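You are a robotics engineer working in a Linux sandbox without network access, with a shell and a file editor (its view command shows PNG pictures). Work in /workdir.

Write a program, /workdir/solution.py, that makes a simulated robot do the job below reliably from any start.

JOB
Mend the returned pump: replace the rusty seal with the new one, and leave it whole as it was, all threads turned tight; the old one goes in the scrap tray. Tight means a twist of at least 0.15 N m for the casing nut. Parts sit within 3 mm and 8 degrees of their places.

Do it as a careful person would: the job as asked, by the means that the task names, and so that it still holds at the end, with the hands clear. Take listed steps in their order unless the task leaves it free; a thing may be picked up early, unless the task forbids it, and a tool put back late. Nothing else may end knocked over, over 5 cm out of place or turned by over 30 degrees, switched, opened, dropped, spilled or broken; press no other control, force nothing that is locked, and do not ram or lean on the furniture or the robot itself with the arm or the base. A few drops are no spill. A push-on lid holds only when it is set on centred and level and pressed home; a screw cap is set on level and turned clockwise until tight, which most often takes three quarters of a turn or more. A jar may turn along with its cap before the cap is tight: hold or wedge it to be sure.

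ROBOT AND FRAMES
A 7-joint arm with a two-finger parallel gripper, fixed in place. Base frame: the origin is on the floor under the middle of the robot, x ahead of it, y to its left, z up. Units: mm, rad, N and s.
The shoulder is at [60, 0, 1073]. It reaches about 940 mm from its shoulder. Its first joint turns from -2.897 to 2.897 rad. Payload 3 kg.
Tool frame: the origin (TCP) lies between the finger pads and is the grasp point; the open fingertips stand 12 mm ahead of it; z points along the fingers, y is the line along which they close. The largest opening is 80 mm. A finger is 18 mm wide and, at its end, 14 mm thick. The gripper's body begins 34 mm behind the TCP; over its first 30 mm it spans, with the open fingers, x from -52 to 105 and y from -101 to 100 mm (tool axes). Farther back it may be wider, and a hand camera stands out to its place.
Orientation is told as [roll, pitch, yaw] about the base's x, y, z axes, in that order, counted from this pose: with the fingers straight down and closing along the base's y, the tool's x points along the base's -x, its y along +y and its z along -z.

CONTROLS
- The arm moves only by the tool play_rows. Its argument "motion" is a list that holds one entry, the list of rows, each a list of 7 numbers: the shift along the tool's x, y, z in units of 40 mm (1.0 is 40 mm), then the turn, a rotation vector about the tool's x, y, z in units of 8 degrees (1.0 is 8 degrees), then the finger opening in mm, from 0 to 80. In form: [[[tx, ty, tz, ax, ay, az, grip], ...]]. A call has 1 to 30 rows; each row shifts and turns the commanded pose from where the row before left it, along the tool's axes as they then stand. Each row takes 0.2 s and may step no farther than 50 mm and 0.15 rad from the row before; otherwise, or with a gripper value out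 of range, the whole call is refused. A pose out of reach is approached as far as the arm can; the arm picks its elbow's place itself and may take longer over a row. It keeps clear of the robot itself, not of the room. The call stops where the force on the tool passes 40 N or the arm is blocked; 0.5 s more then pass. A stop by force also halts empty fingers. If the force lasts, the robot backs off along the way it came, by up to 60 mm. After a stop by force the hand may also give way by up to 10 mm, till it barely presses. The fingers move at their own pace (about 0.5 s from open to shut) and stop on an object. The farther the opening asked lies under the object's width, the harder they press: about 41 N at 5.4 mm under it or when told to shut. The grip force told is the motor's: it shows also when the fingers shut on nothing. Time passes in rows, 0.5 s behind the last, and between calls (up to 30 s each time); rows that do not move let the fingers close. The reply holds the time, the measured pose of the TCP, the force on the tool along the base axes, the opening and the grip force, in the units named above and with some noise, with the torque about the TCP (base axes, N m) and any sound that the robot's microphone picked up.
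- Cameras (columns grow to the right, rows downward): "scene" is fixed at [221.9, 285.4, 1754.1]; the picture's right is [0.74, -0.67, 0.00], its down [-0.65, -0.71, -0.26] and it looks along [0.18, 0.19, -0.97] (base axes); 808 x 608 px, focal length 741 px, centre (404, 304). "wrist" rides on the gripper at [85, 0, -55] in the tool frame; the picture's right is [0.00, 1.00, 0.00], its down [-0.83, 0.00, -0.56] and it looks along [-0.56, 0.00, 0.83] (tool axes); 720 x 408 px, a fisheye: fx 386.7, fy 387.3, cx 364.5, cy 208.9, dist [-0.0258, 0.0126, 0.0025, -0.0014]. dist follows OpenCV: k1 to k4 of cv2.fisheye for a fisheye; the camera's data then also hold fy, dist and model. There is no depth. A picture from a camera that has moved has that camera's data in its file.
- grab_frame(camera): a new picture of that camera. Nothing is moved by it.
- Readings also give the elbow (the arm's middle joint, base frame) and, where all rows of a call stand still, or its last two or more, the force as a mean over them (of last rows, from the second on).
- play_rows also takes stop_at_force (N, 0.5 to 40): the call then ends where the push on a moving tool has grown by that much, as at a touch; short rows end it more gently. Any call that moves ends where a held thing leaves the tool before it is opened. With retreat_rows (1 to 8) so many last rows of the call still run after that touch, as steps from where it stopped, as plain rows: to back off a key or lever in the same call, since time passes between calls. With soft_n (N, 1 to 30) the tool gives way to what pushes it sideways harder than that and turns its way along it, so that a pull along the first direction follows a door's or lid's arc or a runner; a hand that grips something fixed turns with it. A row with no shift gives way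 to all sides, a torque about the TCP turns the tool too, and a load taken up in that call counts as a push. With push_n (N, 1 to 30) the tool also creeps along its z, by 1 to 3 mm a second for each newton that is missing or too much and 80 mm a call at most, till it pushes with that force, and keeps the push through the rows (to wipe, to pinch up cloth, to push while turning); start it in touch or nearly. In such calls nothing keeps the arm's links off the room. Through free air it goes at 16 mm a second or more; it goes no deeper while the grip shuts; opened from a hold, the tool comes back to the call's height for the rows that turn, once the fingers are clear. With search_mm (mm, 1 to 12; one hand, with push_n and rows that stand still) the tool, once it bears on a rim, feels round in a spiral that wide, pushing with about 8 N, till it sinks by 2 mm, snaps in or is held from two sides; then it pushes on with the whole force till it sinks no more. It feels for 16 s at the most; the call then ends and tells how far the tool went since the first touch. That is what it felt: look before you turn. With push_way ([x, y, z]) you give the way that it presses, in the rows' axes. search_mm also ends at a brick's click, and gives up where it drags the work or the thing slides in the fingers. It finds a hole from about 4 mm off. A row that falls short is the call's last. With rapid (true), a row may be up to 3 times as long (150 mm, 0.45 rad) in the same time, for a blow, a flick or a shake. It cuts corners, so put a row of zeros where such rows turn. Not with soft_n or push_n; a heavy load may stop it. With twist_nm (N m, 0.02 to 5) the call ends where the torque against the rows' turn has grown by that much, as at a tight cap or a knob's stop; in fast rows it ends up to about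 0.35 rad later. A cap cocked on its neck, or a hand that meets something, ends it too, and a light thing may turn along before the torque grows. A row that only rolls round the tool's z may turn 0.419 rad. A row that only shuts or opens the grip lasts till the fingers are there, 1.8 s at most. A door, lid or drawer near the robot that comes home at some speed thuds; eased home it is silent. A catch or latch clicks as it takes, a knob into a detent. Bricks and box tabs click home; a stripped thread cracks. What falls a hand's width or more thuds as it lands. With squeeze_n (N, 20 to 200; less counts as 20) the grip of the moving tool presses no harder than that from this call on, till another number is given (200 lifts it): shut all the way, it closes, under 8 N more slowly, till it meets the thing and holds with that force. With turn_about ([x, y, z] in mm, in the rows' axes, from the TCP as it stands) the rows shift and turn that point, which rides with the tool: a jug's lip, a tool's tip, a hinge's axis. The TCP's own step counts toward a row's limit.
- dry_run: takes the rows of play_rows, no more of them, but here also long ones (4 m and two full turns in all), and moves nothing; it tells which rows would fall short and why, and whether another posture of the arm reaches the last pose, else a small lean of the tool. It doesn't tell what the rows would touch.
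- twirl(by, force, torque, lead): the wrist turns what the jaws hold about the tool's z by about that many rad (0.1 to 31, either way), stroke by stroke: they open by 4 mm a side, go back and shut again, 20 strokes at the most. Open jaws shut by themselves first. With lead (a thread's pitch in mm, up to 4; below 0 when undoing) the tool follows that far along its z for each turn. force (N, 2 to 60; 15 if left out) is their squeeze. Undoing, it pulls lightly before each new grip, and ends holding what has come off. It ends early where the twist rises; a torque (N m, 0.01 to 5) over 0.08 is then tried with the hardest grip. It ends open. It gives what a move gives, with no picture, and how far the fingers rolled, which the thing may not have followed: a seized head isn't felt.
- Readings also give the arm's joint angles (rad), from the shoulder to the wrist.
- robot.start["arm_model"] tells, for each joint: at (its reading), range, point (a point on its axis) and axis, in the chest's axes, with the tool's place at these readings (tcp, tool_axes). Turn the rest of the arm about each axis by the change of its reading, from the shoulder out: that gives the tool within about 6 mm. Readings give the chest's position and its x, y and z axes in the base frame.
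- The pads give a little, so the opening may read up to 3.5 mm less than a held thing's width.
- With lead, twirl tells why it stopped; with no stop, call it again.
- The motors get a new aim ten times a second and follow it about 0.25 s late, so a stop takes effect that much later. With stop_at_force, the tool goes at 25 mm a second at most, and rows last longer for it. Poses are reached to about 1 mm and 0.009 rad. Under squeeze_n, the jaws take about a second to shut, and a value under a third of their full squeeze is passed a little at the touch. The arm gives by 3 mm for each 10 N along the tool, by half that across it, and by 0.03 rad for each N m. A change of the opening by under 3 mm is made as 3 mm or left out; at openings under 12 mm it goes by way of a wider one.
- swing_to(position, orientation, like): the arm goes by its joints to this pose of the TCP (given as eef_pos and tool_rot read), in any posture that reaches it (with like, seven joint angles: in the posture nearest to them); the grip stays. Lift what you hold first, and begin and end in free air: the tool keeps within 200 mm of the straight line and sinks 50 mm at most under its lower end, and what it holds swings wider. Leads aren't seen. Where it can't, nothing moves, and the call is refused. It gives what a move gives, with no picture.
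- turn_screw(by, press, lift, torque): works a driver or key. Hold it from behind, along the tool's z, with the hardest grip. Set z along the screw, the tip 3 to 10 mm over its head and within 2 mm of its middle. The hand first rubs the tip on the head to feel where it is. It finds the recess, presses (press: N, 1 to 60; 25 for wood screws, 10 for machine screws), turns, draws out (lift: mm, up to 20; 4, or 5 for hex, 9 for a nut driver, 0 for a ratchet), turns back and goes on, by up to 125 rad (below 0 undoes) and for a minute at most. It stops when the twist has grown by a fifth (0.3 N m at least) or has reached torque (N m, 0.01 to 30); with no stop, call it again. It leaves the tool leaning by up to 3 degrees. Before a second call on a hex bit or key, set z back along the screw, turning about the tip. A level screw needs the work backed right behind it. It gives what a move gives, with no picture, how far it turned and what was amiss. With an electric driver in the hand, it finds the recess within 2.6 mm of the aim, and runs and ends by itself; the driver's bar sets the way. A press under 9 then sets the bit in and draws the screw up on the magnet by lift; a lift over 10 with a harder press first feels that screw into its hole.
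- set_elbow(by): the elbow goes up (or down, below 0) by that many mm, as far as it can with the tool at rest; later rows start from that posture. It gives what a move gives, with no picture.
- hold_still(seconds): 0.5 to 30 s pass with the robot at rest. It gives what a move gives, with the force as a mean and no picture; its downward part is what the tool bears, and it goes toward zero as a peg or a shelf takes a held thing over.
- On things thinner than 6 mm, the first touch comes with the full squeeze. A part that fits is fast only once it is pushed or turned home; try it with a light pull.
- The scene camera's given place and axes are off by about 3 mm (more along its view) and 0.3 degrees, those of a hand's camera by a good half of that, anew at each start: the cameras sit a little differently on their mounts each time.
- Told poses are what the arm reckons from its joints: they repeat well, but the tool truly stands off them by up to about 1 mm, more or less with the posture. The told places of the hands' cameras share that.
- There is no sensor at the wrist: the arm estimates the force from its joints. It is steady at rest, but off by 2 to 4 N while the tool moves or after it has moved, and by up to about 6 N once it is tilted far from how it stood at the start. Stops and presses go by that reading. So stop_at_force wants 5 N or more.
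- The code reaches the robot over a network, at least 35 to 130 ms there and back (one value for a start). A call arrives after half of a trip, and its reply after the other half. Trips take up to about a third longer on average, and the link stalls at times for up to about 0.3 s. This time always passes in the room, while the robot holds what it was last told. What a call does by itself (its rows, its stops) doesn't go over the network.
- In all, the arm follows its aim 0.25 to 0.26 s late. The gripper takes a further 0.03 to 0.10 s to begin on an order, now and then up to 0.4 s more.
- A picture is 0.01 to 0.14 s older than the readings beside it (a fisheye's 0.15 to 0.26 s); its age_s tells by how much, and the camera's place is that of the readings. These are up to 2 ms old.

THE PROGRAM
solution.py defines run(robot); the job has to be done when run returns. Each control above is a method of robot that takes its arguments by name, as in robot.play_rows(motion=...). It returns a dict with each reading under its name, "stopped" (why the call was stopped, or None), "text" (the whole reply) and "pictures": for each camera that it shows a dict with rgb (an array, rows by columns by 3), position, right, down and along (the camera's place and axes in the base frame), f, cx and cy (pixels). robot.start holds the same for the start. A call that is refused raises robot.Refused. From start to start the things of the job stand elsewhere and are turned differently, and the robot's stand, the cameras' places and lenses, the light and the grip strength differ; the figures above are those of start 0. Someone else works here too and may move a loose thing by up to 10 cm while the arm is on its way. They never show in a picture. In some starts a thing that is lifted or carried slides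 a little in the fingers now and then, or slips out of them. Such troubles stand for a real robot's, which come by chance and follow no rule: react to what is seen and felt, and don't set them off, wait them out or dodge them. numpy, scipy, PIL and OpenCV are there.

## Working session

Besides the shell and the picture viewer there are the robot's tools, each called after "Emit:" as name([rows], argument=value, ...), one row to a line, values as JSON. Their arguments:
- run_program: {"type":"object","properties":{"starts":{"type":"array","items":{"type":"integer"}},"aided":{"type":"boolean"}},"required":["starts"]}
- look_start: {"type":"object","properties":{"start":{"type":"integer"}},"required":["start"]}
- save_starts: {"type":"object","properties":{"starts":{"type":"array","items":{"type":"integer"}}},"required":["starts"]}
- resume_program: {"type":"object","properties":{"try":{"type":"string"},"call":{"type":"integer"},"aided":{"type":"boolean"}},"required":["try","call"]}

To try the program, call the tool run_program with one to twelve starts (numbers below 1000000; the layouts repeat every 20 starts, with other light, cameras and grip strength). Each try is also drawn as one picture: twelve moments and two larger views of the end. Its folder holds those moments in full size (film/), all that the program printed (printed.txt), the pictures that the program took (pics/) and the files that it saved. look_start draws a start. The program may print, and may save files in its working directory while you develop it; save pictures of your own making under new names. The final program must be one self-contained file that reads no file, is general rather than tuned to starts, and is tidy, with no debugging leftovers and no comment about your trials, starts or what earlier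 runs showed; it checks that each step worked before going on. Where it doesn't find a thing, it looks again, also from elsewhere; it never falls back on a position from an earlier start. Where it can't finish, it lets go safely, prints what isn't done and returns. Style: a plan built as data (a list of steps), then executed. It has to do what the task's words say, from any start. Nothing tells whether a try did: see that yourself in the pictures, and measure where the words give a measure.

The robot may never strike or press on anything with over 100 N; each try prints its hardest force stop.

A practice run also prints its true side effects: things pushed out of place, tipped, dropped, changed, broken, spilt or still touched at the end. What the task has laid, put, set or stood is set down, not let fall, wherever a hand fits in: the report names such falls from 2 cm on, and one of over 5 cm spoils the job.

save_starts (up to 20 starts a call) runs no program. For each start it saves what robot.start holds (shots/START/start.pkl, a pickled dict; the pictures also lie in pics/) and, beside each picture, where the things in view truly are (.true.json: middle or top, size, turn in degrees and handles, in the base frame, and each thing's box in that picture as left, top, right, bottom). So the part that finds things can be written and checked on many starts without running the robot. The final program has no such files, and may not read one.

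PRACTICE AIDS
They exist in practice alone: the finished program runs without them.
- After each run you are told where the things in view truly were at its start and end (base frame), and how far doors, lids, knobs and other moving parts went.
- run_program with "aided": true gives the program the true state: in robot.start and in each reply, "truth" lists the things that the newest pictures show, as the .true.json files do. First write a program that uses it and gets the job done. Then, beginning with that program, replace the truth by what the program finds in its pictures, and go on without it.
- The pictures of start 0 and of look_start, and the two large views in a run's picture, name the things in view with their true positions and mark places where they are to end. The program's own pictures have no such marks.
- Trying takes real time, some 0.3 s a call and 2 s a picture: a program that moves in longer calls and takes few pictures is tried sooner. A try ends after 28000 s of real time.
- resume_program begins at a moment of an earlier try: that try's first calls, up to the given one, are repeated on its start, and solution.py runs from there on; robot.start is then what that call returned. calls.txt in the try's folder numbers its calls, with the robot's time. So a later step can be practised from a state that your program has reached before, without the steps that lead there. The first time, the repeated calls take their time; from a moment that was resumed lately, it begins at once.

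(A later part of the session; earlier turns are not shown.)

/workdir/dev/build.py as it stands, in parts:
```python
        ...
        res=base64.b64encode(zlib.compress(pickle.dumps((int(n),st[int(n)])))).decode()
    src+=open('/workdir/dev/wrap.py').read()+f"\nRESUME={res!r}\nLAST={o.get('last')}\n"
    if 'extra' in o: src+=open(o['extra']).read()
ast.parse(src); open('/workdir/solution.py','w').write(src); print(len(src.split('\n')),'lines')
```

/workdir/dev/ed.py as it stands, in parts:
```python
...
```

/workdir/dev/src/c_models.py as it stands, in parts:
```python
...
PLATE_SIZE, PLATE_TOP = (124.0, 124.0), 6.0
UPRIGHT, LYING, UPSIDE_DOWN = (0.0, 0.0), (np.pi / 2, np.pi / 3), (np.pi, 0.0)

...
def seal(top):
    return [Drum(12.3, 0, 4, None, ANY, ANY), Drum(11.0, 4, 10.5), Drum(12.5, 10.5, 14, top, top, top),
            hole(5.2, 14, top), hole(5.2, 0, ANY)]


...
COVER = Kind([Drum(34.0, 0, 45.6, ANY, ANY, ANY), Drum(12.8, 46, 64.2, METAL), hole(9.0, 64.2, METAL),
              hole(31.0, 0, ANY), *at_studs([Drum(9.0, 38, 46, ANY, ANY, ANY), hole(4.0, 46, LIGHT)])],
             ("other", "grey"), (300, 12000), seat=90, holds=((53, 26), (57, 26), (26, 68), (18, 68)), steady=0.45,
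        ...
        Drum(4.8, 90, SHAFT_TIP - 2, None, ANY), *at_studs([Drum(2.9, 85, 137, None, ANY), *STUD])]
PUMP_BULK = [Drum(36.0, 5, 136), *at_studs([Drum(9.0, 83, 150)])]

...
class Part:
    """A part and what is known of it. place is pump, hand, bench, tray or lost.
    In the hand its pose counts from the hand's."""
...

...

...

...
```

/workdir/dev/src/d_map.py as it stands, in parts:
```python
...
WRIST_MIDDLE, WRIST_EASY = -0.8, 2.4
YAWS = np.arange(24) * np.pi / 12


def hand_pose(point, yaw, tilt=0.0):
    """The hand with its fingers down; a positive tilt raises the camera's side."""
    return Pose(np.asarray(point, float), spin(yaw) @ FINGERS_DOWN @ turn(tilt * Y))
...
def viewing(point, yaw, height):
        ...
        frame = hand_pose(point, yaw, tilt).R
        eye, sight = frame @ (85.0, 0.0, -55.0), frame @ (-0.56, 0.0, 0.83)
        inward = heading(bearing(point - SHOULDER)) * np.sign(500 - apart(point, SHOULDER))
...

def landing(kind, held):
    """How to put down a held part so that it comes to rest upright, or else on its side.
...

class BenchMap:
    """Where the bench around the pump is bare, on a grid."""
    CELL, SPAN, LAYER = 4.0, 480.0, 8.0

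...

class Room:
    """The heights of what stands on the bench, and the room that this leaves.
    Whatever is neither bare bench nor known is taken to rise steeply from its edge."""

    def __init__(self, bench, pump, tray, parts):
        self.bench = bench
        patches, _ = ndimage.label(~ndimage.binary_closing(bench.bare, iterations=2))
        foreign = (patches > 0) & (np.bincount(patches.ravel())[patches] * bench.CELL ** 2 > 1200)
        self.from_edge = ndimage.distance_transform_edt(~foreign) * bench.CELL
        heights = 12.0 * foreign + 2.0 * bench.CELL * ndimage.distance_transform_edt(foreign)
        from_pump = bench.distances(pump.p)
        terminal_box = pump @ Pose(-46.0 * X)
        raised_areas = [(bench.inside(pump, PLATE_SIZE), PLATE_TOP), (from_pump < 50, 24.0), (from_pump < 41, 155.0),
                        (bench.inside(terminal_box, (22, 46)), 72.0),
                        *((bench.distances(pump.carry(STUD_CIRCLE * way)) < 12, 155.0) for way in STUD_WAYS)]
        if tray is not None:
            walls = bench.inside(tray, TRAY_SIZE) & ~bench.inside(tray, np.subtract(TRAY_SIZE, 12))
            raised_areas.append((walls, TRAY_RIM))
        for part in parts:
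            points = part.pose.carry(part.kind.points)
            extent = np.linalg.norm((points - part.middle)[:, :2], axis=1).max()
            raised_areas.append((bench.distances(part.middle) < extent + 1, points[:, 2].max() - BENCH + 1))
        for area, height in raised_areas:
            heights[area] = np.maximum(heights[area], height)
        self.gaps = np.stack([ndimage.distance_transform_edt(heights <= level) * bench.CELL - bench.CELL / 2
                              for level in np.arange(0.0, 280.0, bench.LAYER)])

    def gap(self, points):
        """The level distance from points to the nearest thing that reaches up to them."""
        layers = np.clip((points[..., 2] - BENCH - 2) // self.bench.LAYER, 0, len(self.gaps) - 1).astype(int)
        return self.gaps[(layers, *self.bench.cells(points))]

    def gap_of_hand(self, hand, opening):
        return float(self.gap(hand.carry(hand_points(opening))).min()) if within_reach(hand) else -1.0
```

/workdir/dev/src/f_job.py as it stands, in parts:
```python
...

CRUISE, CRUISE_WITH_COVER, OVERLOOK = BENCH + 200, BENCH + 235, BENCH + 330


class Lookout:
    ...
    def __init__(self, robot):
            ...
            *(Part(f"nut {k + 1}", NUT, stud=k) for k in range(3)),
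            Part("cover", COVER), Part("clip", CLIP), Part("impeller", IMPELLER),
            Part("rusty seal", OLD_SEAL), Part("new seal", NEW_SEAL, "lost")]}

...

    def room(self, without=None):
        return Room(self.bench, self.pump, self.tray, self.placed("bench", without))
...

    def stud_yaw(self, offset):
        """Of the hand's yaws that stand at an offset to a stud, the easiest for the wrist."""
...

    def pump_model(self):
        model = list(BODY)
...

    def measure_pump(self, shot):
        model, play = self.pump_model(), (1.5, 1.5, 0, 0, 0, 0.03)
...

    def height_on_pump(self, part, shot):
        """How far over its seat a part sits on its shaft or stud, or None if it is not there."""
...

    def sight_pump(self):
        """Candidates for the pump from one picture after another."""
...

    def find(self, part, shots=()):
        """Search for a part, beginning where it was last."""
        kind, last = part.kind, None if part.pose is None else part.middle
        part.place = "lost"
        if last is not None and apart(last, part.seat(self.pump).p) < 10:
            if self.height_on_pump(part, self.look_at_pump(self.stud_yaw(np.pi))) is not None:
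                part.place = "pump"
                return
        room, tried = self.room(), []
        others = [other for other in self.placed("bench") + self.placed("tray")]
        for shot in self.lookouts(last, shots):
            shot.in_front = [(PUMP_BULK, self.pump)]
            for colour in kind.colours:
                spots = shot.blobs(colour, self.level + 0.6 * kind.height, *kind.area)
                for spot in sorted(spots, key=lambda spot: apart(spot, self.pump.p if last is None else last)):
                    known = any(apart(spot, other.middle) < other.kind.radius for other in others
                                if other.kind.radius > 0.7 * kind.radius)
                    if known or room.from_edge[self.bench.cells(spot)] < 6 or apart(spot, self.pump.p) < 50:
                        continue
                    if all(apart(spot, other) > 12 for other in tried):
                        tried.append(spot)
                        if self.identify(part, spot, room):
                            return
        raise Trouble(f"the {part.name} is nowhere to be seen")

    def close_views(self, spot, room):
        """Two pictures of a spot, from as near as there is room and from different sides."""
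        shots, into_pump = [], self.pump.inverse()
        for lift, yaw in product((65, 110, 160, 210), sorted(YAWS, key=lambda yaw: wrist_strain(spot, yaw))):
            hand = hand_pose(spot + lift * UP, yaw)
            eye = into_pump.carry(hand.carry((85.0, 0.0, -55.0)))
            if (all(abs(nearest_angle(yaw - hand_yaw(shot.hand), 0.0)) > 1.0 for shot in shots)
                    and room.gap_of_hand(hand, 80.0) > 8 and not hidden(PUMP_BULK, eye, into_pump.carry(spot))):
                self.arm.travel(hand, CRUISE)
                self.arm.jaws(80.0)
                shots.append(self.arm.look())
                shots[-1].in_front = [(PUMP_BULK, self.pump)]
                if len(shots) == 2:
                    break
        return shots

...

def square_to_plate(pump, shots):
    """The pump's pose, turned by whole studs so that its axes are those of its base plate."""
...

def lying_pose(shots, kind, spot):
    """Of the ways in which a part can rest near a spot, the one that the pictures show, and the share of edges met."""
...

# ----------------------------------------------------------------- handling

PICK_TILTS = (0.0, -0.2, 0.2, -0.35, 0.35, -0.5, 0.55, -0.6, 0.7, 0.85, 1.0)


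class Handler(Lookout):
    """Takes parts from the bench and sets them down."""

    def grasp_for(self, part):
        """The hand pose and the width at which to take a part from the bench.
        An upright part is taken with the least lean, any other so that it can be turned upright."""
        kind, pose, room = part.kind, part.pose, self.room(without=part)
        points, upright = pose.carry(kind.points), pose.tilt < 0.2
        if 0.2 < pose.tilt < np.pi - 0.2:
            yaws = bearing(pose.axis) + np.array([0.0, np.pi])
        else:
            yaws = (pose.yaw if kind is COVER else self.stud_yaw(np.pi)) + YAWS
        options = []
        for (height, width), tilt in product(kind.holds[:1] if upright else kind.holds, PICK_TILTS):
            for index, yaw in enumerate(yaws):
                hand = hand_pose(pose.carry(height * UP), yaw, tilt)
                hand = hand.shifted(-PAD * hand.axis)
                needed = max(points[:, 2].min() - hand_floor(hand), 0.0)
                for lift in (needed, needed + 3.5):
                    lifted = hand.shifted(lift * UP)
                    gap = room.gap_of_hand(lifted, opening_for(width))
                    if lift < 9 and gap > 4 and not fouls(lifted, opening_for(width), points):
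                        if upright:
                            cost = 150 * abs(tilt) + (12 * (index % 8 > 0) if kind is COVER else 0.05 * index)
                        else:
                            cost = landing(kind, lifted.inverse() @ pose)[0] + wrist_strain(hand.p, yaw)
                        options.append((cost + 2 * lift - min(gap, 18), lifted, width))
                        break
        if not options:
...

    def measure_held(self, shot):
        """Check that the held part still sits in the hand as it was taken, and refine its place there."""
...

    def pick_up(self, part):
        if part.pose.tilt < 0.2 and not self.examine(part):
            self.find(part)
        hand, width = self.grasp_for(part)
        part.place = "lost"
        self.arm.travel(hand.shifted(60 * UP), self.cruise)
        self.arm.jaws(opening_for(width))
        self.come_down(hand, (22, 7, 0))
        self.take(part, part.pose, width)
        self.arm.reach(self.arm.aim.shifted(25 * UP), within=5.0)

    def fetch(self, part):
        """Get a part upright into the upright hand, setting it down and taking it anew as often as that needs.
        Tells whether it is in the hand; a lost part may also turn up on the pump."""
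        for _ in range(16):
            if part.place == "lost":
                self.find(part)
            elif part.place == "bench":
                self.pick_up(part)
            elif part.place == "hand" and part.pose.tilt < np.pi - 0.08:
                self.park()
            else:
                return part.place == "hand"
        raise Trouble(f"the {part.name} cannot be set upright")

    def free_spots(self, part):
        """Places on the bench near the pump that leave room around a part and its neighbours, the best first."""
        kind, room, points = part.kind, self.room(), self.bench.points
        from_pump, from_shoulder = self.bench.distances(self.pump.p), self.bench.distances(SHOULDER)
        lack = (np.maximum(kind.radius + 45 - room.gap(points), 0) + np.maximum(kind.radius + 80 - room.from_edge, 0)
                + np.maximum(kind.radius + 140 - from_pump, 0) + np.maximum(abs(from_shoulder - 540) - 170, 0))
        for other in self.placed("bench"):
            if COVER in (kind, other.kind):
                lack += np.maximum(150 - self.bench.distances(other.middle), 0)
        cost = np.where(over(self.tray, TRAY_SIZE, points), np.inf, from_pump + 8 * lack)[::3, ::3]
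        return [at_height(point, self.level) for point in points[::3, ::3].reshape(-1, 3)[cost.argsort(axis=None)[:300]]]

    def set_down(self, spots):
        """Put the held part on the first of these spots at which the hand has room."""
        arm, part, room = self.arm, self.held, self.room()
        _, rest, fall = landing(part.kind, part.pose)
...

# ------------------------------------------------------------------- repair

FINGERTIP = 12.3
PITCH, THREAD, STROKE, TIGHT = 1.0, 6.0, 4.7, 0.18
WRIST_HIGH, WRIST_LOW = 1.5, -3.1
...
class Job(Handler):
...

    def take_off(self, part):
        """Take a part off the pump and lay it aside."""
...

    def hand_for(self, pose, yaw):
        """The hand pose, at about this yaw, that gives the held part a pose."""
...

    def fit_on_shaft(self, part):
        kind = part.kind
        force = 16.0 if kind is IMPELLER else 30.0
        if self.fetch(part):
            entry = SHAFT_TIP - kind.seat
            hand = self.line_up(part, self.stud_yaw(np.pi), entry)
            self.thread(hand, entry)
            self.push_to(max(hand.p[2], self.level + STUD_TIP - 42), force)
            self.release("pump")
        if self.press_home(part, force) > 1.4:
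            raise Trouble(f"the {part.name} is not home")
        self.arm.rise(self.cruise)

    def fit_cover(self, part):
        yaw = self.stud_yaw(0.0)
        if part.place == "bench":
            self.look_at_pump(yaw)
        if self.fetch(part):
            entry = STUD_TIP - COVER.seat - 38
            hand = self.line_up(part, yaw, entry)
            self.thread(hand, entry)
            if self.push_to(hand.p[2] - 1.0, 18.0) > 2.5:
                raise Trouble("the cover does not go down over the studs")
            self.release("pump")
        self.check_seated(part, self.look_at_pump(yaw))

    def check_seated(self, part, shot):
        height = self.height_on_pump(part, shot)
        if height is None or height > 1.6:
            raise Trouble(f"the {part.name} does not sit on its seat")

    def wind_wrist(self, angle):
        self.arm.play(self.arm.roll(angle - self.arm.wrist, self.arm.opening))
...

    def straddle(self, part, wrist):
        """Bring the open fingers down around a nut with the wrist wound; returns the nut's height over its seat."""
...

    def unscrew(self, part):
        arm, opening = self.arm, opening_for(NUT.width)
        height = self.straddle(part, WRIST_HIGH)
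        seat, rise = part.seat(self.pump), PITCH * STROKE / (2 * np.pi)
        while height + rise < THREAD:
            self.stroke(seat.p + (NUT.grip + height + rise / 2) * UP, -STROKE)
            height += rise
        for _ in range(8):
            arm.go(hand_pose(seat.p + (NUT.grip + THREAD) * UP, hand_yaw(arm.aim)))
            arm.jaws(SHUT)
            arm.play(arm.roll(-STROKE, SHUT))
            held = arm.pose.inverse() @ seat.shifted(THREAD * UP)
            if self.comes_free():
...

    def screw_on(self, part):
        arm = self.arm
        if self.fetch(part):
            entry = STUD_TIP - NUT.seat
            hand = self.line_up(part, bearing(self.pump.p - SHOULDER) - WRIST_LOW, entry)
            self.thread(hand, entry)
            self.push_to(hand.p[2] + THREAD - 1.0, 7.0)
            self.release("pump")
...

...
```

```bash
cd /workdir/dev && cp -r src src_027 && python3 - <<'E'
from ed import *
# ---- models
sub('c','''PUMP_BULK = [''','''MOUNTING = [Drum(49.0, 0, 24), Drum(39.0, 0, 86), *at_studs([Drum(10.0, 80, 90), Drum(5.0, 90, STUD_TIP)])]
PUMP_BULK = [''')
sub('c','''place is pump, hand, bench, tray or lost.''','''place is pump, hand, loose or lost.''')
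# ---- map
between('d','def landing(kind, held):','class BenchMap:','''def landings(kind, held):
    """Ways to put down a held part so that it comes to rest upright, or else on its side, the best first.

    Each is a cost, the hand's pose at yaw 0 over a floor at the origin, and how far the part then has to fall.
    """
    options = []
    for tilt in np.arange(-14, 28) * 0.05:
        hand = hand_pose(np.zeros(3), 0.0, tilt)
        pose = hand @ held
        rest = hand.shifted(kind.resting(pose.R, np.zeros(3)).p - pose.p)
        fall = max(-hand_floor(rest), 0.0)
        cost = 15 * pose.tilt if pose.tilt < kind.steady else ON_ITS_SIDE + 150 * abs(pose.tilt - np.pi / 2)
        options.append((cost + 5 * fall, rest.shifted(fall * UP), fall))
    return sorted(options, key=lambda option: option[0])


def grasps(kind, pose, first_yaw=0.0):
    """Ways to take a part that rests on a level floor, each a cost, the hand's pose and the width gripped.
    An upright part is best taken with the least lean, any other so that it can be turned upright."""
    points, upright, flat = pose.carry(kind.points), pose.tilt < LEANING, np.sin(pose.tilt) < LEANING
    yaws = first_yaw + YAWS if flat else bearing(pose.axis) + np.array([0.0, np.pi])
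    options = []
    for (height, width), tilt, extra in product(kind.holds[:1] if upright else kind.holds, PICK_TILTS, (0.0, 3.5)):
        for index, yaw in enumerate(yaws):
            hand = hand_pose(pose.carry(height * UP), yaw, tilt)
            hand = hand.shifted(-PAD * hand.axis)
            lift = max(points[:, 2].min() - hand_floor(hand), 0.0) + extra
            hand = hand.shifted(lift * UP)
            if lift < 9 and not fouls(hand, opening_for(width), points):
                if upright:
                    cost = 150 * abs(tilt) + (12 * (index % 8 > 0) if kind is COVER else 0.05 * index)
                elif index == 0 or not flat or kind is COVER:
                    cost = landings(kind, hand.inverse() @ pose)[0][0]
                options.append((cost + 2 * lift, hand, width))
    return sorted(options, key=lambda option: option[0])


''')
sub('d','''YAWS = np.arange(24) * np.pi / 12
''','''YAWS = np.arange(24) * np.pi / 12
PICK_TILTS = (0.0, -0.2, 0.2, -0.35, 0.35, -0.5, 0.55, -0.6, 0.7, 0.85, 1.0)
LEANING, ON_ITS_SIDE = 0.2, 80.0
EYE, SIGHT = np.array([85.0, 0.0, -55.0]), np.array([-0.56, 0.0, 0.83])
''')
sub('d','''frame @ (85.0, 0.0, -55.0), frame @ (-0.56, 0.0, 0.83)''','''frame @ EYE, frame @ SIGHT''')
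sub('d','''    CELL, SPAN, LAYER = 4.0, 480.0, 8.0''','''    CELL, SPAN = 4.0, 480.0''')
between('d','class Room:',None,'''class Room:
    """The heights of what stands on the bench, and the room that this leaves.
    Whatever is neither bare bench nor known is taken to rise steeply from its edge."""

    def __init__(self, bench, pump, pump_model, tray, parts):
        self.bench, self.floor = bench, pump.p[2]
        patches, _ = ndimage.label(~ndimage.binary_closing(bench.bare, iterations=2))
        foreign = (patches > 0) & (np.bincount(patches.ravel())[patches] * bench.CELL ** 2 > 1200)
        self.from_edge = ndimage.distance_transform_edt(~foreign) * bench.CELL
        heights = 12.0 * foreign + 2.0 * bench.CELL * ndimage.distance_transform_edt(foreign)
        terminal_box = pump @ Pose(-46.0 * X)
        walls = bench.inside(tray, TRAY_SIZE) & ~bench.inside(tray, np.subtract(TRAY_SIZE, 10))
        areas = [(bench.inside(pump, PLATE_SIZE), PLATE_TOP), (bench.inside(terminal_box, (22, 46)), 72.0),
                 (walls, TRAY_RIM)]
        for drum in pump_model + MOUNTING:
            areas.append((bench.distances(pump.carry((drum.x, drum.y, 0))) < drum.radius + 1, drum.top))
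        for part in parts:
            points = part.pose.carry(part.kind.points)
            extent = np.linalg.norm((points - part.middle)[:, :2], axis=1).max()
            areas.append((bench.distances(part.middle) < extent + 1, points[:, 2].max() - self.floor + 1))
        for area, height in areas:
            heights[area] = np.maximum(heights[area], height)
        self.levels = np.unique([*np.arange(0.0, 280.0, 8.0), *(height for _, height in areas)])
        self.heights, self.gaps = heights, {}

    def gaps_at(self, layer):
        if layer not in self.gaps:
            cells = ndimage.distance_transform_edt(self.heights <= self.levels[layer])
            self.gaps[layer] = (cells - 0.5) * self.bench.CELL
        return self.gaps[layer]

    def gap_of_hand(self, hand, opening):
        """The least level distance from the hand to anything that reaches up to it."""
        if not within_reach(hand):
            return -1.0
        points = hand.carry(hand_points(opening))
        layers = np.maximum(np.searchsorted(self.levels, points[:, 2] - self.floor - 1.0) - 1, 0)
        rows, columns = self.bench.cells(points)
        return min(self.gaps_at(layer)[rows, columns][layers == layer].min() for layer in set(layers))
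''')
s=open('src/f_job.py').read()
i=s.index('# ----------------------------------------------------------------- handling'); j=s.index('# ------------------------------------------------------------------- repair')
import os
os.rename('src/g_plan.py','src/i_plan.py'); os.remove('src/f_job.py')
open('src/f_look.py','w').write(s[:i].rstrip('\n')+'\n')
open('src/g_handle.py','w').write('\n\n'+s[i:j].rstrip('\n')+'\n')
open('src/h_job.py','w').write('\n\n'+s[j:])

# ---- looking
between('f','    def room(self, without=None):','    def stud_yaw(','''    def pump_model(self, without=None):
        model = list(BODY)
        for part in self.placed("pump", without):
            model += raised(part.kind.model, part.kind.seat, *part.seat(Pose(np.zeros(3))).p[:2])
        return model

    def room(self, without=None):
        return Room(self.bench, self.pump, self.pump_model(), self.tray, self.placed("loose", without))

    def floor_at(self, spot):
        """The point under a spot on which a loose part rests."""
        on_plate, in_tray = over(self.pump, np.add(PLATE_SIZE, 8), spot), over(self.tray, TRAY_SIZE, spot)
        decks = [drum.top for drum in self.pump_model() if drum.radius > max(apart(spot, self.pump.p), 20)]
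        return at_height(spot, self.level + max(PLATE_TOP * on_plate, TRAY_FLOOR * in_tray, *decks))

''')
between('f','    def pump_model(self):','    def measure_pump(','')
between('f','    def height_on_pump(','    def sight_pump(','''    def height_on_pump(self, part, yaw):
        """How far over its seat a part sits on its shaft or stud, or None if it is not there."""
        shot = self.look_at_pump(yaw)
        seat, model = part.seat(self.pump), part.kind.model
        shot.in_front = [(self.pump_model(without=part), self.pump)]
        pose, _ = best_placed([shot], model, seat, [seat.shifted(lift * UP) for lift in np.arange(-1, 36, 0.3)])
        pose, met = fit([shot], model, pose, (0.3, 0.3, 1.0, 0, 0, 0))
        return pose.p[2] - seat.p[2] if met > SEEN else None

''')
between('f','    def find(self, part, shots=()):','def square_to_plate(','''    def find(self, part, shots=()):
        """Search for a part on its seat, where it was last, all over the bench, and on and around the pump."""
        last, part.place = None if part.pose is None else part.middle, "lost"
        if last is not None and apart(last, part.seat(self.pump).p) < 25:
            if self.height_on_pump(part, self.stud_yaw(np.pi)) is not None:
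                part.place = "pump"
                return
        room, tried = self.room(), []
        for spot in self.suspects(part, last, shots):
            if room.from_edge[self.bench.cells(spot)] > 6 and all(apart(spot, other) > 10 for other in tried):
                tried.append(spot)
                if self.identify(part, spot, room):
                    return
        raise Trouble(f"the {part.name} is nowhere to be seen")

    def suspects(self, part, last, shots):
        """Spots at which a part may lie, the likelier ones first."""
        kind = part.kind
        others = [other for other in self.placed("loose") if other.kind.radius > 0.7 * kind.radius]
        if last is not None and last[2] < self.level + kind.height + 20:
            yield last
        for count, shot in enumerate(self.lookouts(last, shots)):
            shot.in_front = [(PUMP_BULK, self.pump)]
            for colour in kind.colours:
                spots = shot.blobs(colour, self.level + 0.6 * kind.height, *kind.area)
                for spot in sorted(spots, key=lambda spot: apart(spot, self.pump.p if last is None else last)):
                    if apart(spot, self.pump.p) > 50 and all(apart(spot, other.middle) > other.kind.radius
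                                                             for other in others):
                        yield spot
            if count == 1 and last is not None and apart(last, self.pump.p) < 90:
                yield self.pump.p
        yield self.pump.p
        yield from (self.pump.carry(72 * heading(angle)) for angle in YAWS[::2])

    def close_views(self, spot, room):
        """Two pictures of a spot, from as near as there is room and from different sides."""
        shots, into_pump, inward = [], self.pump.inverse(), heading(bearing(SHOULDER - spot))
        yaws = sorted(YAWS, key=lambda yaw: wrist_strain(spot, yaw))
        for lift, pull_in, yaw in product((65, 110, 160, 210), (0, 40, 80, 120), yaws):
            hand = hand_pose(spot + lift * UP + pull_in * inward, yaw)
            ray = hand.inverse().carry(spot) - EYE
            screened = hidden(PUMP_BULK, into_pump.carry(hand.carry(EYE)), into_pump.carry(spot))
            if (ray @ SIGHT > 0.9 * np.linalg.norm(ray) and (not screened or apart(spot, self.pump.p) < 40)
                    and all(abs(nearest_angle(yaw - hand_yaw(shot.hand), 0.0)) > 1.0 for shot in shots)
                    and room.gap_of_hand(hand, 80.0) > 8):
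                self.arm.travel(hand, CRUISE)
                self.arm.jaws(80.0)
                shots.append(self.arm.look())
                shots[-1].in_front = [(self.pump_model(), self.pump)]
                if len(shots) == 2:
                    break
        return shots

    def identify(self, part, spot, room):
        """Look whether a part lies near a spot, and which way up."""
        kind, floor = part.kind, self.floor_at(spot)
        shots = self.close_views(floor + kind.height * UP, room)
        pose, met = lying_pose(shots, kind, floor, 40.0 if kind is COVER or apart(spot, self.pump.p) < 40 else 16.0)
        taken = [other.pose for other in self.placed("loose")] + [other.seat(self.pump) for other in self.placed("pump")]
        if met < SEEN or any(np.linalg.norm(other.p - pose.p) < 7 for other in taken):
            return False
        part.place, part.pose = "loose", pose
        return True


''')
between('f','def lying_pose(',None,'''def lying_pose(shots, kind, spot, reach):
    """Of the ways in which a part can rest near a spot, the one that the pictures show, and the share of edges met."""
    large = kind is COVER
    soft = [shot.softened(3.0 if large else 1.5) for shot in shots]
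    found = []
    for tilt, roll in kind.rests:
        flat = tilt in (0.0, np.pi)
        guesses = []
        for yaw in (YAWS if not flat else YAWS[:8] if large else YAWS[:1]):
            pose = kind.resting(spin(yaw) @ turn(tilt * Y) @ spin(roll), spot)
            guesses.append(best_placed(soft, kind.model, pose, slid_about(pose, X, Y, reach, 2.5 if large else 1.2)))
        lean = 0.15 if large and tilt else 0.05
        for pose, _ in sorted(guesses, key=lambda guess: -guess[1])[:3]:
            pose, met = fit(shots, kind.model, pose, (3, 3, 20 * lean, lean, lean, 0.15),
                            reaches=(7, 5, 4, 3, 2, 1.5, 1.5, 1.5))
            found.append((best_placed(shots, kind.model, pose, [pose])[1], pose, met))
    _, pose, met = max(found, key=lambda entry: entry[0])
    return Pose(pose.p, spin(pose.yaw)) if pose.tilt < 0.06 else pose, met
''')
sub('f','''BENCH + 235, BENCH + 330
''','''BENCH + 235, BENCH + 330
SEEN = 0.33
''')

# ---- handling
between('g','PICK_TILTS =','    def measure_held(','''class Handler(Lookout):
    """Takes loose parts and sets them down."""

    def grasp_for(self, part):
        """The hand pose and the width at which to take a loose part."""
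        room, options = self.room(without=part), []
        for cost, hand, width in grasps(part.kind, part.pose, part.pose.yaw if part.kind is COVER else self.stud_yaw(np.pi)):
            gap = room.gap_of_hand(hand, opening_for(width))
            if gap > 3:
                options.append((cost - min(gap, 18), hand, width))
        if not options:
            raise Trouble(f"there is no room for the hand at the {part.name}")
        return min(options, key=lambda option: option[0])[1:]

    def examine(self, part):
        """Measure a loose part from just above the place where it should be; tells whether it is there."""
        kind, (hand, width) = part.kind, self.grasp_for(part)
        self.arm.travel(hand.shifted(60 * UP), self.cruise)
        self.arm.jaws(opening_for(width))
        shots = [self.arm.look()]
        shots[0].in_front = [(self.pump_model(), self.pump)]
        pose, _ = best_placed(shots, kind.model, part.pose, slid_about(part.pose, X, Y, 10, 0.7))
        pose, met = fit(shots, kind.model, pose, (2, 2, 0.3, 0, 0, 0.1 * (kind is COVER or pose.tilt > LEANING)))
        if met > SEEN:
            part.pose = pose
        return met > SEEN

''')
sub('g','''handling

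class Handler''','''handling

class Handler''')
between('g','    def pick_up(self, part):',None,'''    def pick_up(self, part):
        """Take a loose part, or note it as lost if it is not in its place."""
        there, part.place = self.examine(part), "lost"
        if there:
            hand, width = self.grasp_for(part)
            self.arm.travel(hand.shifted(60 * UP), self.cruise)
            self.arm.jaws(opening_for(width))
            self.come_down(hand, (22, 7, 0))
            self.take(part, part.pose, width)
            self.arm.reach(self.arm.aim.shifted(25 * UP), within=5.0)

    def free_spots(self, part):
        """Places on the bench near the pump that leave room around a part and its neighbours, the best first."""
        kind, room, points = part.kind, self.room(), self.bench.points
        from_pump, from_shoulder = self.bench.distances(self.pump.p), self.bench.distances(SHOULDER)
        lack = (np.maximum(kind.radius + 45 - room.gaps_at(0), 0) + np.maximum(kind.radius + 80 - room.from_edge, 0)
                + np.maximum(kind.radius + 140 - from_pump, 0) + np.maximum(abs(from_shoulder - 540) - 170, 0))
        for other in self.placed("loose"):
            if COVER in (kind, other.kind):
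                lack += np.maximum(150 - self.bench.distances(other.middle), 0)
        cost = np.where(over(self.tray, TRAY_SIZE, points), np.inf, from_pump + 8 * lack)[::3, ::3]
        return [at_height(point, self.level) for point in points[::3, ::3].reshape(-1, 3)[cost.argsort(axis=None)[:300]]]

    def landing_at(self, spots):
        """The hand's pose for putting the held part on the first spot that has room, and the fall that is left.
        A part that comes to lie on its side is laid so that the next grasp can set it upright."""
        part, room, opening = self.held, self.room(), opening_for(self.arm.width + 1.0)
        turns = np.abs(np.pi - np.abs(YAWS - np.pi))
        for cost, rest, fall in landings(part.kind, part.pose)[:14]:
            regrasps = grasps(part.kind, rest @ part.pose) if (rest @ part.pose).tilt > part.kind.steady else []
            regrasps = [(hand, width) for cost, hand, width in regrasps if cost < regrasps[0][0] + 20]
            for spot in spots:
                frames = [Pose(spot, spin(hand_yaw(self.arm.aim) + yaw)) for yaw in YAWS]
                gaps = np.array([room.gap_of_hand(frame @ rest, opening) for frame in frames])
                for k in np.argsort(turns - np.minimum(gaps, 22)):
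                    if gaps[k] > 8 and (not regrasps or any(
                            all(room.gap_of_hand(frames[k] @ Pose(0 * UP, spin(roll)) @ hand, opening_for(width)) > 12
                                for roll in (-0.3, 0.3)) for hand, width in regrasps)):
                        return frames[k] @ rest, fall
        raise Trouble(f"there is no room to put the {part.name} down")

    def set_down(self, spots):
        arm, part = self.arm, self.held
        hand, fall = self.landing_at(spots)
        arm.travel(hand.shifted(40 * UP), self.cruise)
        self.come_down(hand, (14,))
        for _ in range(4):
            before = arm.pose.p[2]
            arm.go(hand.shifted(-4 * UP * (fall < 0.5)), step=1.3, stop_at_force=6)
            if arm.pose.p[2] < hand.p[2] + 1.5 or arm.pose.p[2] > before - 0.6:
                break
        self.release("loose")
        if part.pose.tilt < 0.1 and fall < 2.0:
            part.pose = Pose(self.floor_at(part.pose.p), spin(part.pose.yaw))
        else:
            part.place = "lost"
        arm.reach(arm.aim.shifted((part.kind.height + 25) * UP), within=8.0)

    def park(self):
        self.set_down(self.free_spots(self.held))
''')

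# ---- job
between('h','    def take_off(self, part):','    def hand_for(','''    def fetch(self, part, upright=True):
        """Get a part into the hand from wherever it is. To have it upright in the upright hand,
        it is set down and taken anew as often as that needs."""
        for _ in range(24):
            if part.place == "lost":
                self.find(part)
            elif part.place == "loose":
                self.pick_up(part)
            elif part.place == "pump" and part.kind is NUT:
                self.unscrew(part)
            elif part.place == "pump":
                self.pull_off(part)
            elif upright and part.pose.tilt < np.pi - 0.08:
                self.park()
            else:
                return
        raise Trouble(f"the {part.name} cannot be taken as it has to be")

    def take_off(self, part):
        """Take a part off the pump and lay it aside."""
        if part.place == "lost":
            self.find(part)
        if part.place == "pump" or apart(part.middle, self.pump.p) < 100:
            self.fetch(part, upright=False)
            self.park()

    def scrap(self, part):
        """Take a part off the pump and put it into the tray."""
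        if part.place == "lost":
            self.find(part)
        if part.place == "pump" or not self.in_tray(part):
            self.find_tray()
            self.fetch(part, upright=False)
            self.set_down([self.floor_at(self.tray.carry((x, y, 0)))
                           for x, y in product((0, 15, -15, 30, -30), (0, 12, -12))])
            self.find_tray()
            self.find(part)
        if not self.in_tray(part):
            raise Trouble(f"the {part.name} is not in the tray")

    def in_tray(self, part):
        return over(self.tray, np.subtract(TRAY_SIZE, 15), part.middle) and part.middle[2] < self.level + TRAY_RIM

    def locate(self, part, yaw):
        """Measure where a part sits on the pump; returns its height over its seat."""
        height = self.height_on_pump(part, yaw)
        part.pose = part.seat(self.pump).shifted(0.0 if height is None or height < SEATED else height * UP)
        if height is None:
            part.place = "lost"
            raise Trouble(f"the {part.name} is not on the pump")
        return part.pose.p[2] - self.level - part.kind.seat

    def check_seated(self, part, yaw):
        if self.locate(part, yaw) > 0.1:
            raise Trouble(f"the {part.name} does not sit on its seat")

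    def pull_off(self, part):
        kind, arm = part.kind, self.arm
        yaw = self.stud_yaw(0.0 if kind is COVER else np.pi)
        self.locate(part, yaw)
        arm.jaws(opening_for(kind.width + 2.0 * (kind is IMPELLER)))
        hand = hand_pose(part.pose.p + kind.grip * UP, nearest_angle(self.pump.yaw, yaw, np.pi / 3))
        hand = at_least(hand, self.level + DEEPEST)
        arm.reach(at_least(hand.shifted(25 * UP), self.level + STUD_TIP + 22))
        self.come_down(hand, (18, 6, 0))
        self.take(part, part.pose, kind.width)
        arm.nudge(-14.0, step=2.0)
        if not arm.go(Pose(at_height(hand.p, self.cruise), hand.R), step=10.0):
            raise Trouble(f"the {part.name} does not come off")

''')
between('h','    def fit_on_shaft(self, part):','    def wind_wrist(','''    def fit_on_shaft(self, part):
        kind, yaw = part.kind, self.stud_yaw(np.pi)
        entry, force = SHAFT_TIP - kind.seat, 16.0 if kind is IMPELLER else 30.0
        self.fetch(part)
        hand = self.line_up(part, yaw, entry)
        self.thread(hand, entry)
        self.push_to(max(hand.p[2], self.level + DEEPEST), force)
        self.release("pump")
        if self.press_home(part, force) > 2.0:
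            raise Trouble(f"the {part.name} is not home")
        self.check_seated(part, yaw)

    def fit_cover(self, part):
        yaw, entry = self.stud_yaw(0.0), STUD_TIP - COVER.seat - COVER_EARS
        if part.place == "loose":
            self.look_at_pump(yaw)
        self.fetch(part)
        hand = self.line_up(part, yaw, entry)
        self.thread(hand, entry)
        if self.push_to(hand.p[2] - 1.0, 18.0) > 2.5:
            raise Trouble("the cover does not go down over the studs")
        self.release("pump")
        self.check_seated(part, yaw)

    def wound_yaw(self, wrist):
        """The hand's yaw over the pump with the last joint at about this angle."""
        return bearing(self.pump.p - SHOULDER) - wrist

''')
between('h','    def straddle(','        seat, rise = ','''    def unscrew(self, part):
        arm, opening = self.arm, opening_for(NUT.width)
        height = self.locate(part, self.wound_yaw(WRIST_HIGH))
        grip = part.pose.p + NUT.grip * UP
        arm.jaws(opening)
        arm.reach(hand_pose(at_height(grip, self.cruise), hand_yaw(arm.aim)))
        self.wind_wrist(WRIST_HIGH)
        self.come_down(hand_pose(grip, hand_yaw(arm.aim)), (22, 8, 0))
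''')
sub('h','''        for _ in range(8):
            arm.go(hand_pose(seat.p + (NUT.grip + THREAD) * UP, hand_yaw(arm.aim)))''','''        height = max(height, THREAD)
        for _ in range(8):
            arm.go(hand_pose(seat.p + (NUT.grip + height) * UP, hand_yaw(arm.aim)))''')
sub('h','seat.shifted(THREAD * UP)','seat.shifted(height * UP)')
between('h','    def screw_on(self, part):','    def recover(','''    def screw_on(self, part):
        arm, yaw, entry = self.arm, self.wound_yaw(WRIST_LOW), STUD_TIP - NUT.seat
        self.fetch(part)
        hand = self.line_up(part, yaw, entry)
        self.thread(hand, entry)
        self.push_to(hand.p[2] + THREAD - 1.0, 7.0)
        self.release("pump")
        self.wind_wrist(WRIST_LOW)
        grip, height = at_height(arm.aim.p, self.level + NUT.seat + NUT.grip), THREAD
        while height > -0.5:
            height -= PITCH * STROKE / (2 * np.pi)
            self.stroke(grip + max(height, 0.0) * UP, STROKE)
        for _ in range(3):
            arm.call("twirl", by=4.0, lead=PITCH, force=30, torque=TIGHT)
            if "twist" in (arm.state["stopped"] or ""):
                break
        else:
            raise Trouble(f"the {part.name} does not get tight")
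        self.check_seated(part, yaw)

''')
sub('h','''FINGERTIP = 12.3
''','''FINGERTIP, DEEPEST, SEATED = 12.3, STUD_TIP - 42, 1.4
''')
sub('c','''UPRIGHT, LYING,''','''COVER_EARS = 38.0
UPRIGHT, LYING,''')
sub('c','Drum(9.0, 38, 46, ANY, ANY, ANY)','Drum(9.0, COVER_EARS, 46, ANY, ANY, ANY)')
sub('i','''            print("Not done:", "; ".join(" ".join(step) for step in PLAN[index:]))
''','''            carry_out(job, ("recover",))
            print("Not done:", "; ".join(" ".join(step) for step in PLAN[index:]))
''')
E
grep -n '"bench"' src/*.py | cut -c1-140; cd .. && python3 dev/build.py
```

```text
src/b_vision.py:90:        return {"bench": bench,
src/c_models.py:117:        if miss < 12 and 250 < apart(middle, SHOULDER) < 850 and shot.sample(shot.masks["bench"], around).mean() > 0.3:
src/d_map.py:123:        count, labels, stats, _ = cv2.connectedComponentsWithStats(shot.masks["bench"].astype(np.uint8))
src/f_look.py:208:        return sum(np.sum(shot.sample(shot.masks["bench"], corners) & shot.shows(corners)) for shot in shots)
1555 linesTraceback (most recent call last):
  File "<stdin>", line 454, in <module>
  File "/workdir/dev/ed.py", line 4, in sub
    s=open(f).read(); assert a in s,(f,a); assert n!=1 or s.count(a)==1,('multiple',f,a); open(f,'w').write(s.replace(a,b))
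                                                  ^^^^^^^^^^^^^^^^^^^^^
AssertionError: ('multiple', '/workdir/dev/src/c_models.py', 'UPRIGHT, LYING,')
```

```bash
cd /workdir/dev && python3 - <<'E'
from ed import *
sub('c','''UPRIGHT, LYING, UPSIDE_DOWN = ''','''COVER_EARS = 38.0
UPRIGHT, LYING, UPSIDE_DOWN = ''')
sub('c','Drum(9.0, 38, 46, ANY, ANY, ANY)','Drum(9.0, COVER_EARS, 46, ANY, ANY, ANY)')
sub('i','''            print("Not done:", "; ".join(" ".join(step) for step in PLAN[index:]))
''','''            carry_out(job, ("recover",))
            print("Not done:", "; ".join(" ".join(step) for step in PLAN[index:]))
''')
E
cat > t13.py <<'E'
from util import *
import collections
S=load_src('abcdefgh')
class R: start=dict(grip_width=80,eef_pos=[0,0,0],tool_rot=[0,0,0])
def job_at(s):
    j=S.Job(R); d=s.d; j.pump=S.Pose(*d['pump'])
    for k,(pl,po) in d['parts'].items(): j.parts[k].place={'bench':'loose','tray':'loose'}.get(pl,pl); j.parts[k].pose=po and S.Pose(*po)
    return j
if __name__=='__main__':
  D=collections.defaultdict(list)
  for run in sorted(glob.glob('/workdir/runs/02[67]_*')):
    run=os.path.basename(run); meta=pickle.load(open(f'/workdir/runs/{run}/meta.pkl','rb'))
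    first={}
    for d in meta['shots']:
        if d['step'][0] in('take_off','scrap') and 'nut' not in d['step'][1]: first.setdefault(d['step'][1],d['n'])
    shots,_=run_shots(S,run,set(first.values()))
    order=['cover','clip','impeller','rusty seal']
    for name,n in first.items():
        s=shots[n]; j=job_at(s); j.measure_pump(s); j.look_at_pump=lambda yaw:s
        rec=[]; f=S.fit
        def g(*a,**k):
            r=f(*a,**k); rec.append(r); return r
        S.fit=g
        j.height_on_pump(j.parts[name],0); p,met=rec[-1]; D[name].append((p.p[2]-j.level-j.parts[name].kind.seat,met))
        k=order.index(name)
        if k>0:
            prev=j.parts[order[k-1]]; j.height_on_pump(prev,0); p,met=rec[-1]; D['absent '+prev.name].append((p.p[2]-j.level-prev.kind.seat,met))
        S.fit=f
  for k,v in D.items():
    v=np.array(v); print(k,'h',np.round(v[:,0],1).tolist(),'\n   met',np.round(v[:,1],2).tolist())
E
python3 t13.py
```

```text
cover h [-0.2, -0.2, -0.4, -0.5, -0.2, -0.4, -0.3, -0.3, -0.0, -0.1, -0.6, -0.3, -0.5] 
   met [0.48, 0.49, 0.53, 0.5, 0.49, 0.49, 0.52, 0.52, 0.48, 0.49, 0.51, 0.47, 0.49]
clip h [-0.1, 0.0, 0.0, 0.3, -0.0, 0.1, 0.2, -0.0, 0.2, 0.2, -0.1, 0.2, 0.2] 
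   met [0.89, 0.89, 0.87, 0.92, 0.78, 0.87, 0.93, 0.91, 0.81, 0.88, 0.91, 0.88, 0.9]
absent cover h [34.5, 20.1, 31.5, 28.5, 28.1, 4.0, 34.3, 33.5, 21.2, 34.1, 35.8, 20.3, 34.1] 
   met [0.11, 0.16, 0.13, 0.17, 0.16, 0.1, 0.16, 0.13, 0.15, 0.17, 0.12, 0.1, 0.1]
impeller h [0.3, 0.2, 0.4, 0.4, 0.3, 0.4, 0.3, 0.3, 0.4, 0.6, 0.1, 0.4, 0.2] 
   met [0.69, 0.67, 0.7, 0.67, 0.67, 0.65, 0.71, 0.67, 0.66, 0.69, 0.68, 0.68, 0.67]
absent clip h [7.6, 13.0, 0.3, 13.3, 0.2, 0.1, 13.3, 7.5, 7.8, 0.2, -0.0, 0.4, 13.5] 
   met [0.2, 0.18, 0.33, 0.19, 0.27, 0.27, 0.23, 0.24, 0.21, 0.3, 0.28, 0.26, 0.18]
rusty seal h [-0.5, -0.6, -0.4, -0.5, -2.1, -0.5, -0.6, -0.5, -0.5, -0.5, -0.5, -0.6, -1.0] 
   met [0.37, 0.4, 0.4, 0.44, 0.45, 0.41, 0.37, 0.42, 0.42, 0.42, 0.46, 0.37, 0.36]
absent impeller h [-1.8, -2.5, -2.3, -2.1, -1.8, -2.3, -2.3, -2.4, -2.5, -2.2, -1.9, -1.8, -2.0] 
   met [0.11, 0.13, 0.15, 0.14, 0.12, 0.15, 0.14, 0.15, 0.14, 0.14, 0.12, 0.1, 0.12]
```

```bash
cd /workdir/dev && cat > t14.py <<'E'
from t13 import *
ims=[];cases=[]
for run in ['026_start17','027_start3','027_start8','027_start9','027_start1','027_start4','027_start6']:
    meta=pickle.load(open(f'/workdir/runs/{run}/meta.pkl','rb'))
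    n=[d['n'] for d in meta['shots'] if d['step'][0]=='scrap'][0]
    s=run_shots(S,run,{n})[0][n]; j=job_at(s); j.measure_pump(s); p=j.parts['rusty seal']
    s.in_front=[(j.pump_model(without=p),j.pump)]
    cases.append((s,p.seat(j.pump)))
    if len(ims)<6:
        ims+= [overlay(S,s,[(p.kind.model,p.seat(j.pump))],zoom=420,pad=12)]
        l=S.Outline(s,p.kind.model,p.seat(j.pump)); lo=(l.pixels.min(0)-12).astype(int); hi=(l.pixels.max(0)+12).astype(int)
        ims+=[cv2.resize(s.picture['rgb'][lo[1]:hi[1],lo[0]:hi[0],::-1],ims[-1].shape[1::-1],interpolation=cv2.INTER_CUBIC)]
sheet(ims,4,'o.png'); dims(S,cases,S.OLD_SEAL.model)
E
python3 t14.py
```

```text
  r=12.3 z=0..4 off=0 sides n=14 dr=-0.10 dz=+0.00 w=0.97 in1px=1.00 mad=0.13
  r=12.5 z=10.5..14 off=0 rim   n=374 dr=+0.14 dz=-0.42 w=0.54 in1px=0.71 mad=0.47
  r=12.5 z=10.5..14 off=0 sides n=28 dr=+0.06 dz=+0.00 w=0.30 in1px=0.74 mad=0.70
  r=12.5 z=10.5..14 off=0 base  n=214 dr=+0.12 dz=+0.31 w=0.75 in1px=0.61 mad=0.53
  r=5.2 z=14..14 off=0 rim   n=112 dr=+0.77 dz=-0.12 w=0.88 in1px=0.98 mad=0.21
```

View /workdir/dev/o.png

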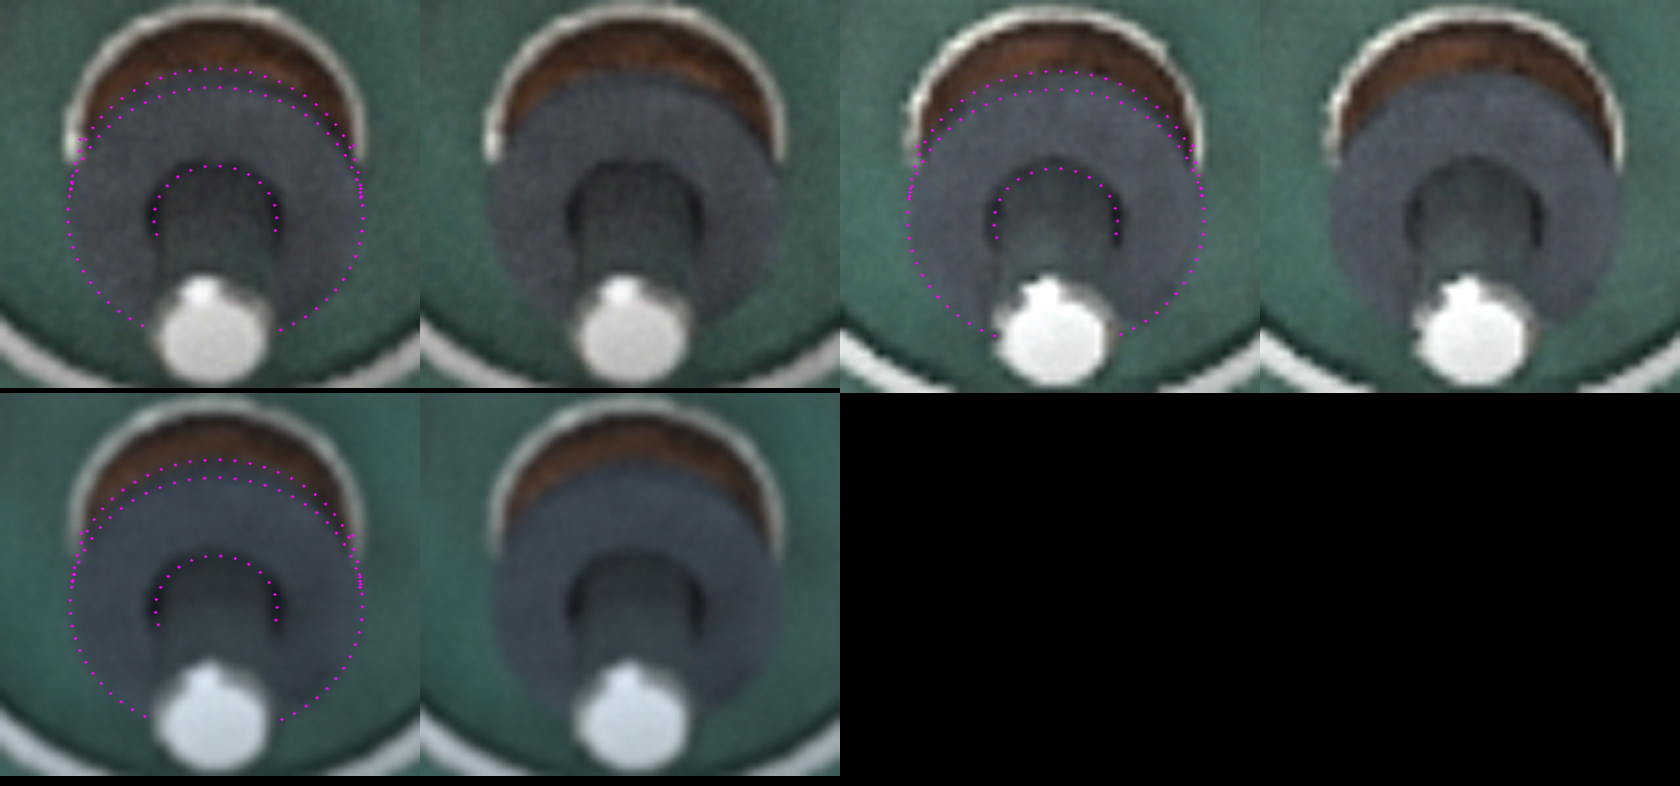

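```bash
cd /workdir/dev && python3 - <<'E'
from ed import *
sub('c','''Drum(12.5, 10.5, 14, top, top, top),
            hole(5.2, 14, top), hole(5.2, 0, ANY)]''','''Drum(12.5, 10.7, 14, top, top, top, blunt=True),
            hole(5.9, 14, top), hole(5.9, 0, ANY)]''')
between('h','        part.pose = part.seat(self.pump).shifted(0.0 if','    def check_seated(','''        if height is None and part.pose is not None:
            part.place = "lost"
            raise Trouble(f"the {part.name} is not on the pump")
        height = 0.0 if height is None or height < SEATED else height
        part.pose = part.seat(self.pump).shifted(height * UP)
        return height

''')
sub('h','if self.locate(part, yaw) > 0.1:','if self.locate(part, yaw) > 0:')
E
python3 t13.py | grep -A1 '^rusty'; cat > t15.py <<'E'
from t13 import *
cases=[]
for run in ['026_start17','027_start3','027_start8','027_start9','027_start1','027_start4','027_start6']:
    meta=pickle.load(open(f'/workdir/runs/{run}/meta.pkl','rb'))
    n=[d['n'] for d in meta['shots'] if d['step'][0]=='survey'][-2:]
    sh=list(run_shots(S,run,set(n))[0].values()); t=tr(sh[0].truth,'new seal')[0]
    p,met=S.fit(sh,S.NEW_SEAL.model,true_pose(S,t),(1,1,.5,0,0,0)); print(round(met,2),end=' ')
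    cases+=[(s,p) for s in sh]
print(); dims(S,cases,S.NEW_SEAL.model)
E
python3 t15.py
python3 - <<'E'
from ed import *
sub('wrap.py','''_carry = carry_out
''','''import random as _random
_D = dict(left=None, z=0, count=0)
_take0, _play0 = Job.take, Arm.play
def _take(self, part, pose, width):
    _take0(self, part, pose, width)
    if 'rng' not in _D: _D['rng'] = _random.Random(hash((round(float(self.pump.p[0]), 3), SLIPS)))
    rng = _D['rng']; chance = SLIPS if not ONLY else SLIPS * any(o in part.name for o in ONLY.split(','))
    hot = rng.random() < chance * 0.5 ** _D.get(_S['step'], 0)
    _D.update(left=rng.randint(1, 26) if hot else None, z=self.arm.pose.p[2], name=part.name)
def _play(self, rows, **options):
    if _D['left'] is None or self.least_width is None or options: return _play0(self, rows, **options)
    pose = self.aim
    for k, row in enumerate(rows):
        pose = pose @ Pose(np.array(row[:3]) * SHIFT_UNIT, turn(np.array(row[3:6]) * TURN_UNIT))
        if pose.p[2] > _D['z'] + 20: _D['left'] -= 1
        if _D['left'] <= 0: break
    else:
        if pose.p[2] > _D['z'] + 20: _D['left'] -= 3
        return _play0(self, rows)
    _D['left'] = None; _D[_S['step']] = _D.get(_S['step'], 0) + 1
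    tail = [list(r) for r in rows[k:k + 3]] + [[0] * 7 for _ in range(max(0, k + 3 - len(rows)))]
    for r in tail: r[6] = min(self.width + 7, 80)
    _log(f"INJECT {_D['name']} at {_r(pose.p - _S['job'].pump.p, 0)}")
    return _play0(self, list(rows[max(0,k-24):k]) + tail + [[0] * 7])
Job.take, Arm.play = _take, _play
_carry = carry_out
''')
sub('build.py','''LAST={o.get('last')}\\n"''','''LAST={o.get('last')}\\nSLIPS={o.get('slips',0)}\\nONLY={o.get('only')!r}\\n"''')
sub('wrap.py',"'line_up', 'height_on_pump')","'line_up', 'height_on_pump', 'find')")
E
cd .. && python3 dev/build.py slips=0.5
```

```text
rusty seal h [-0.2, -0.1, -0.1, -0.2, -0.2, -0.3, -0.3, -0.1, -0.3, -0.2, -0.3, -0.3, -0.2] 
   met [0.48, 0.5, 0.53, 0.52, 0.54, 0.48, 0.53, 0.54, 0.53, 0.54, 0.54, 0.48, 0.54]
0.72 0.73 0.62 0.74 0.72 0.73 0.75 
  r=12.3 z=0..4 off=0 sides n=84 dr=-0.41 dz=-0.00 w=0.91 in1px=0.57 mad=0.84
  r=12.3 z=0..4 off=0 base  n=422 dr=+0.03 dz=-0.20 w=0.97 in1px=0.86 mad=0.22
  r=12.5 z=10.7..14 off=0 rim   n=474 dr=+0.05 dz=-0.04 w=0.94 in1px=1.00 mad=0.13
  r=12.5 z=10.7..14 off=0 sides n=56 dr=+0.04 dz=+0.00 w=0.94 in1px=1.00 mad=0.19
  r=12.5 z=10.7..14 off=0 base  n=431 dr=-0.11 dz=-0.05 w=0.92 in1px=0.87 mad=0.34
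  r=5.9 z=14..14 off=0 rim   n=406 dr=-0.80 dz=-0.79 w=0.85 in1px=0.85 mad=0.40
1585 lines
```

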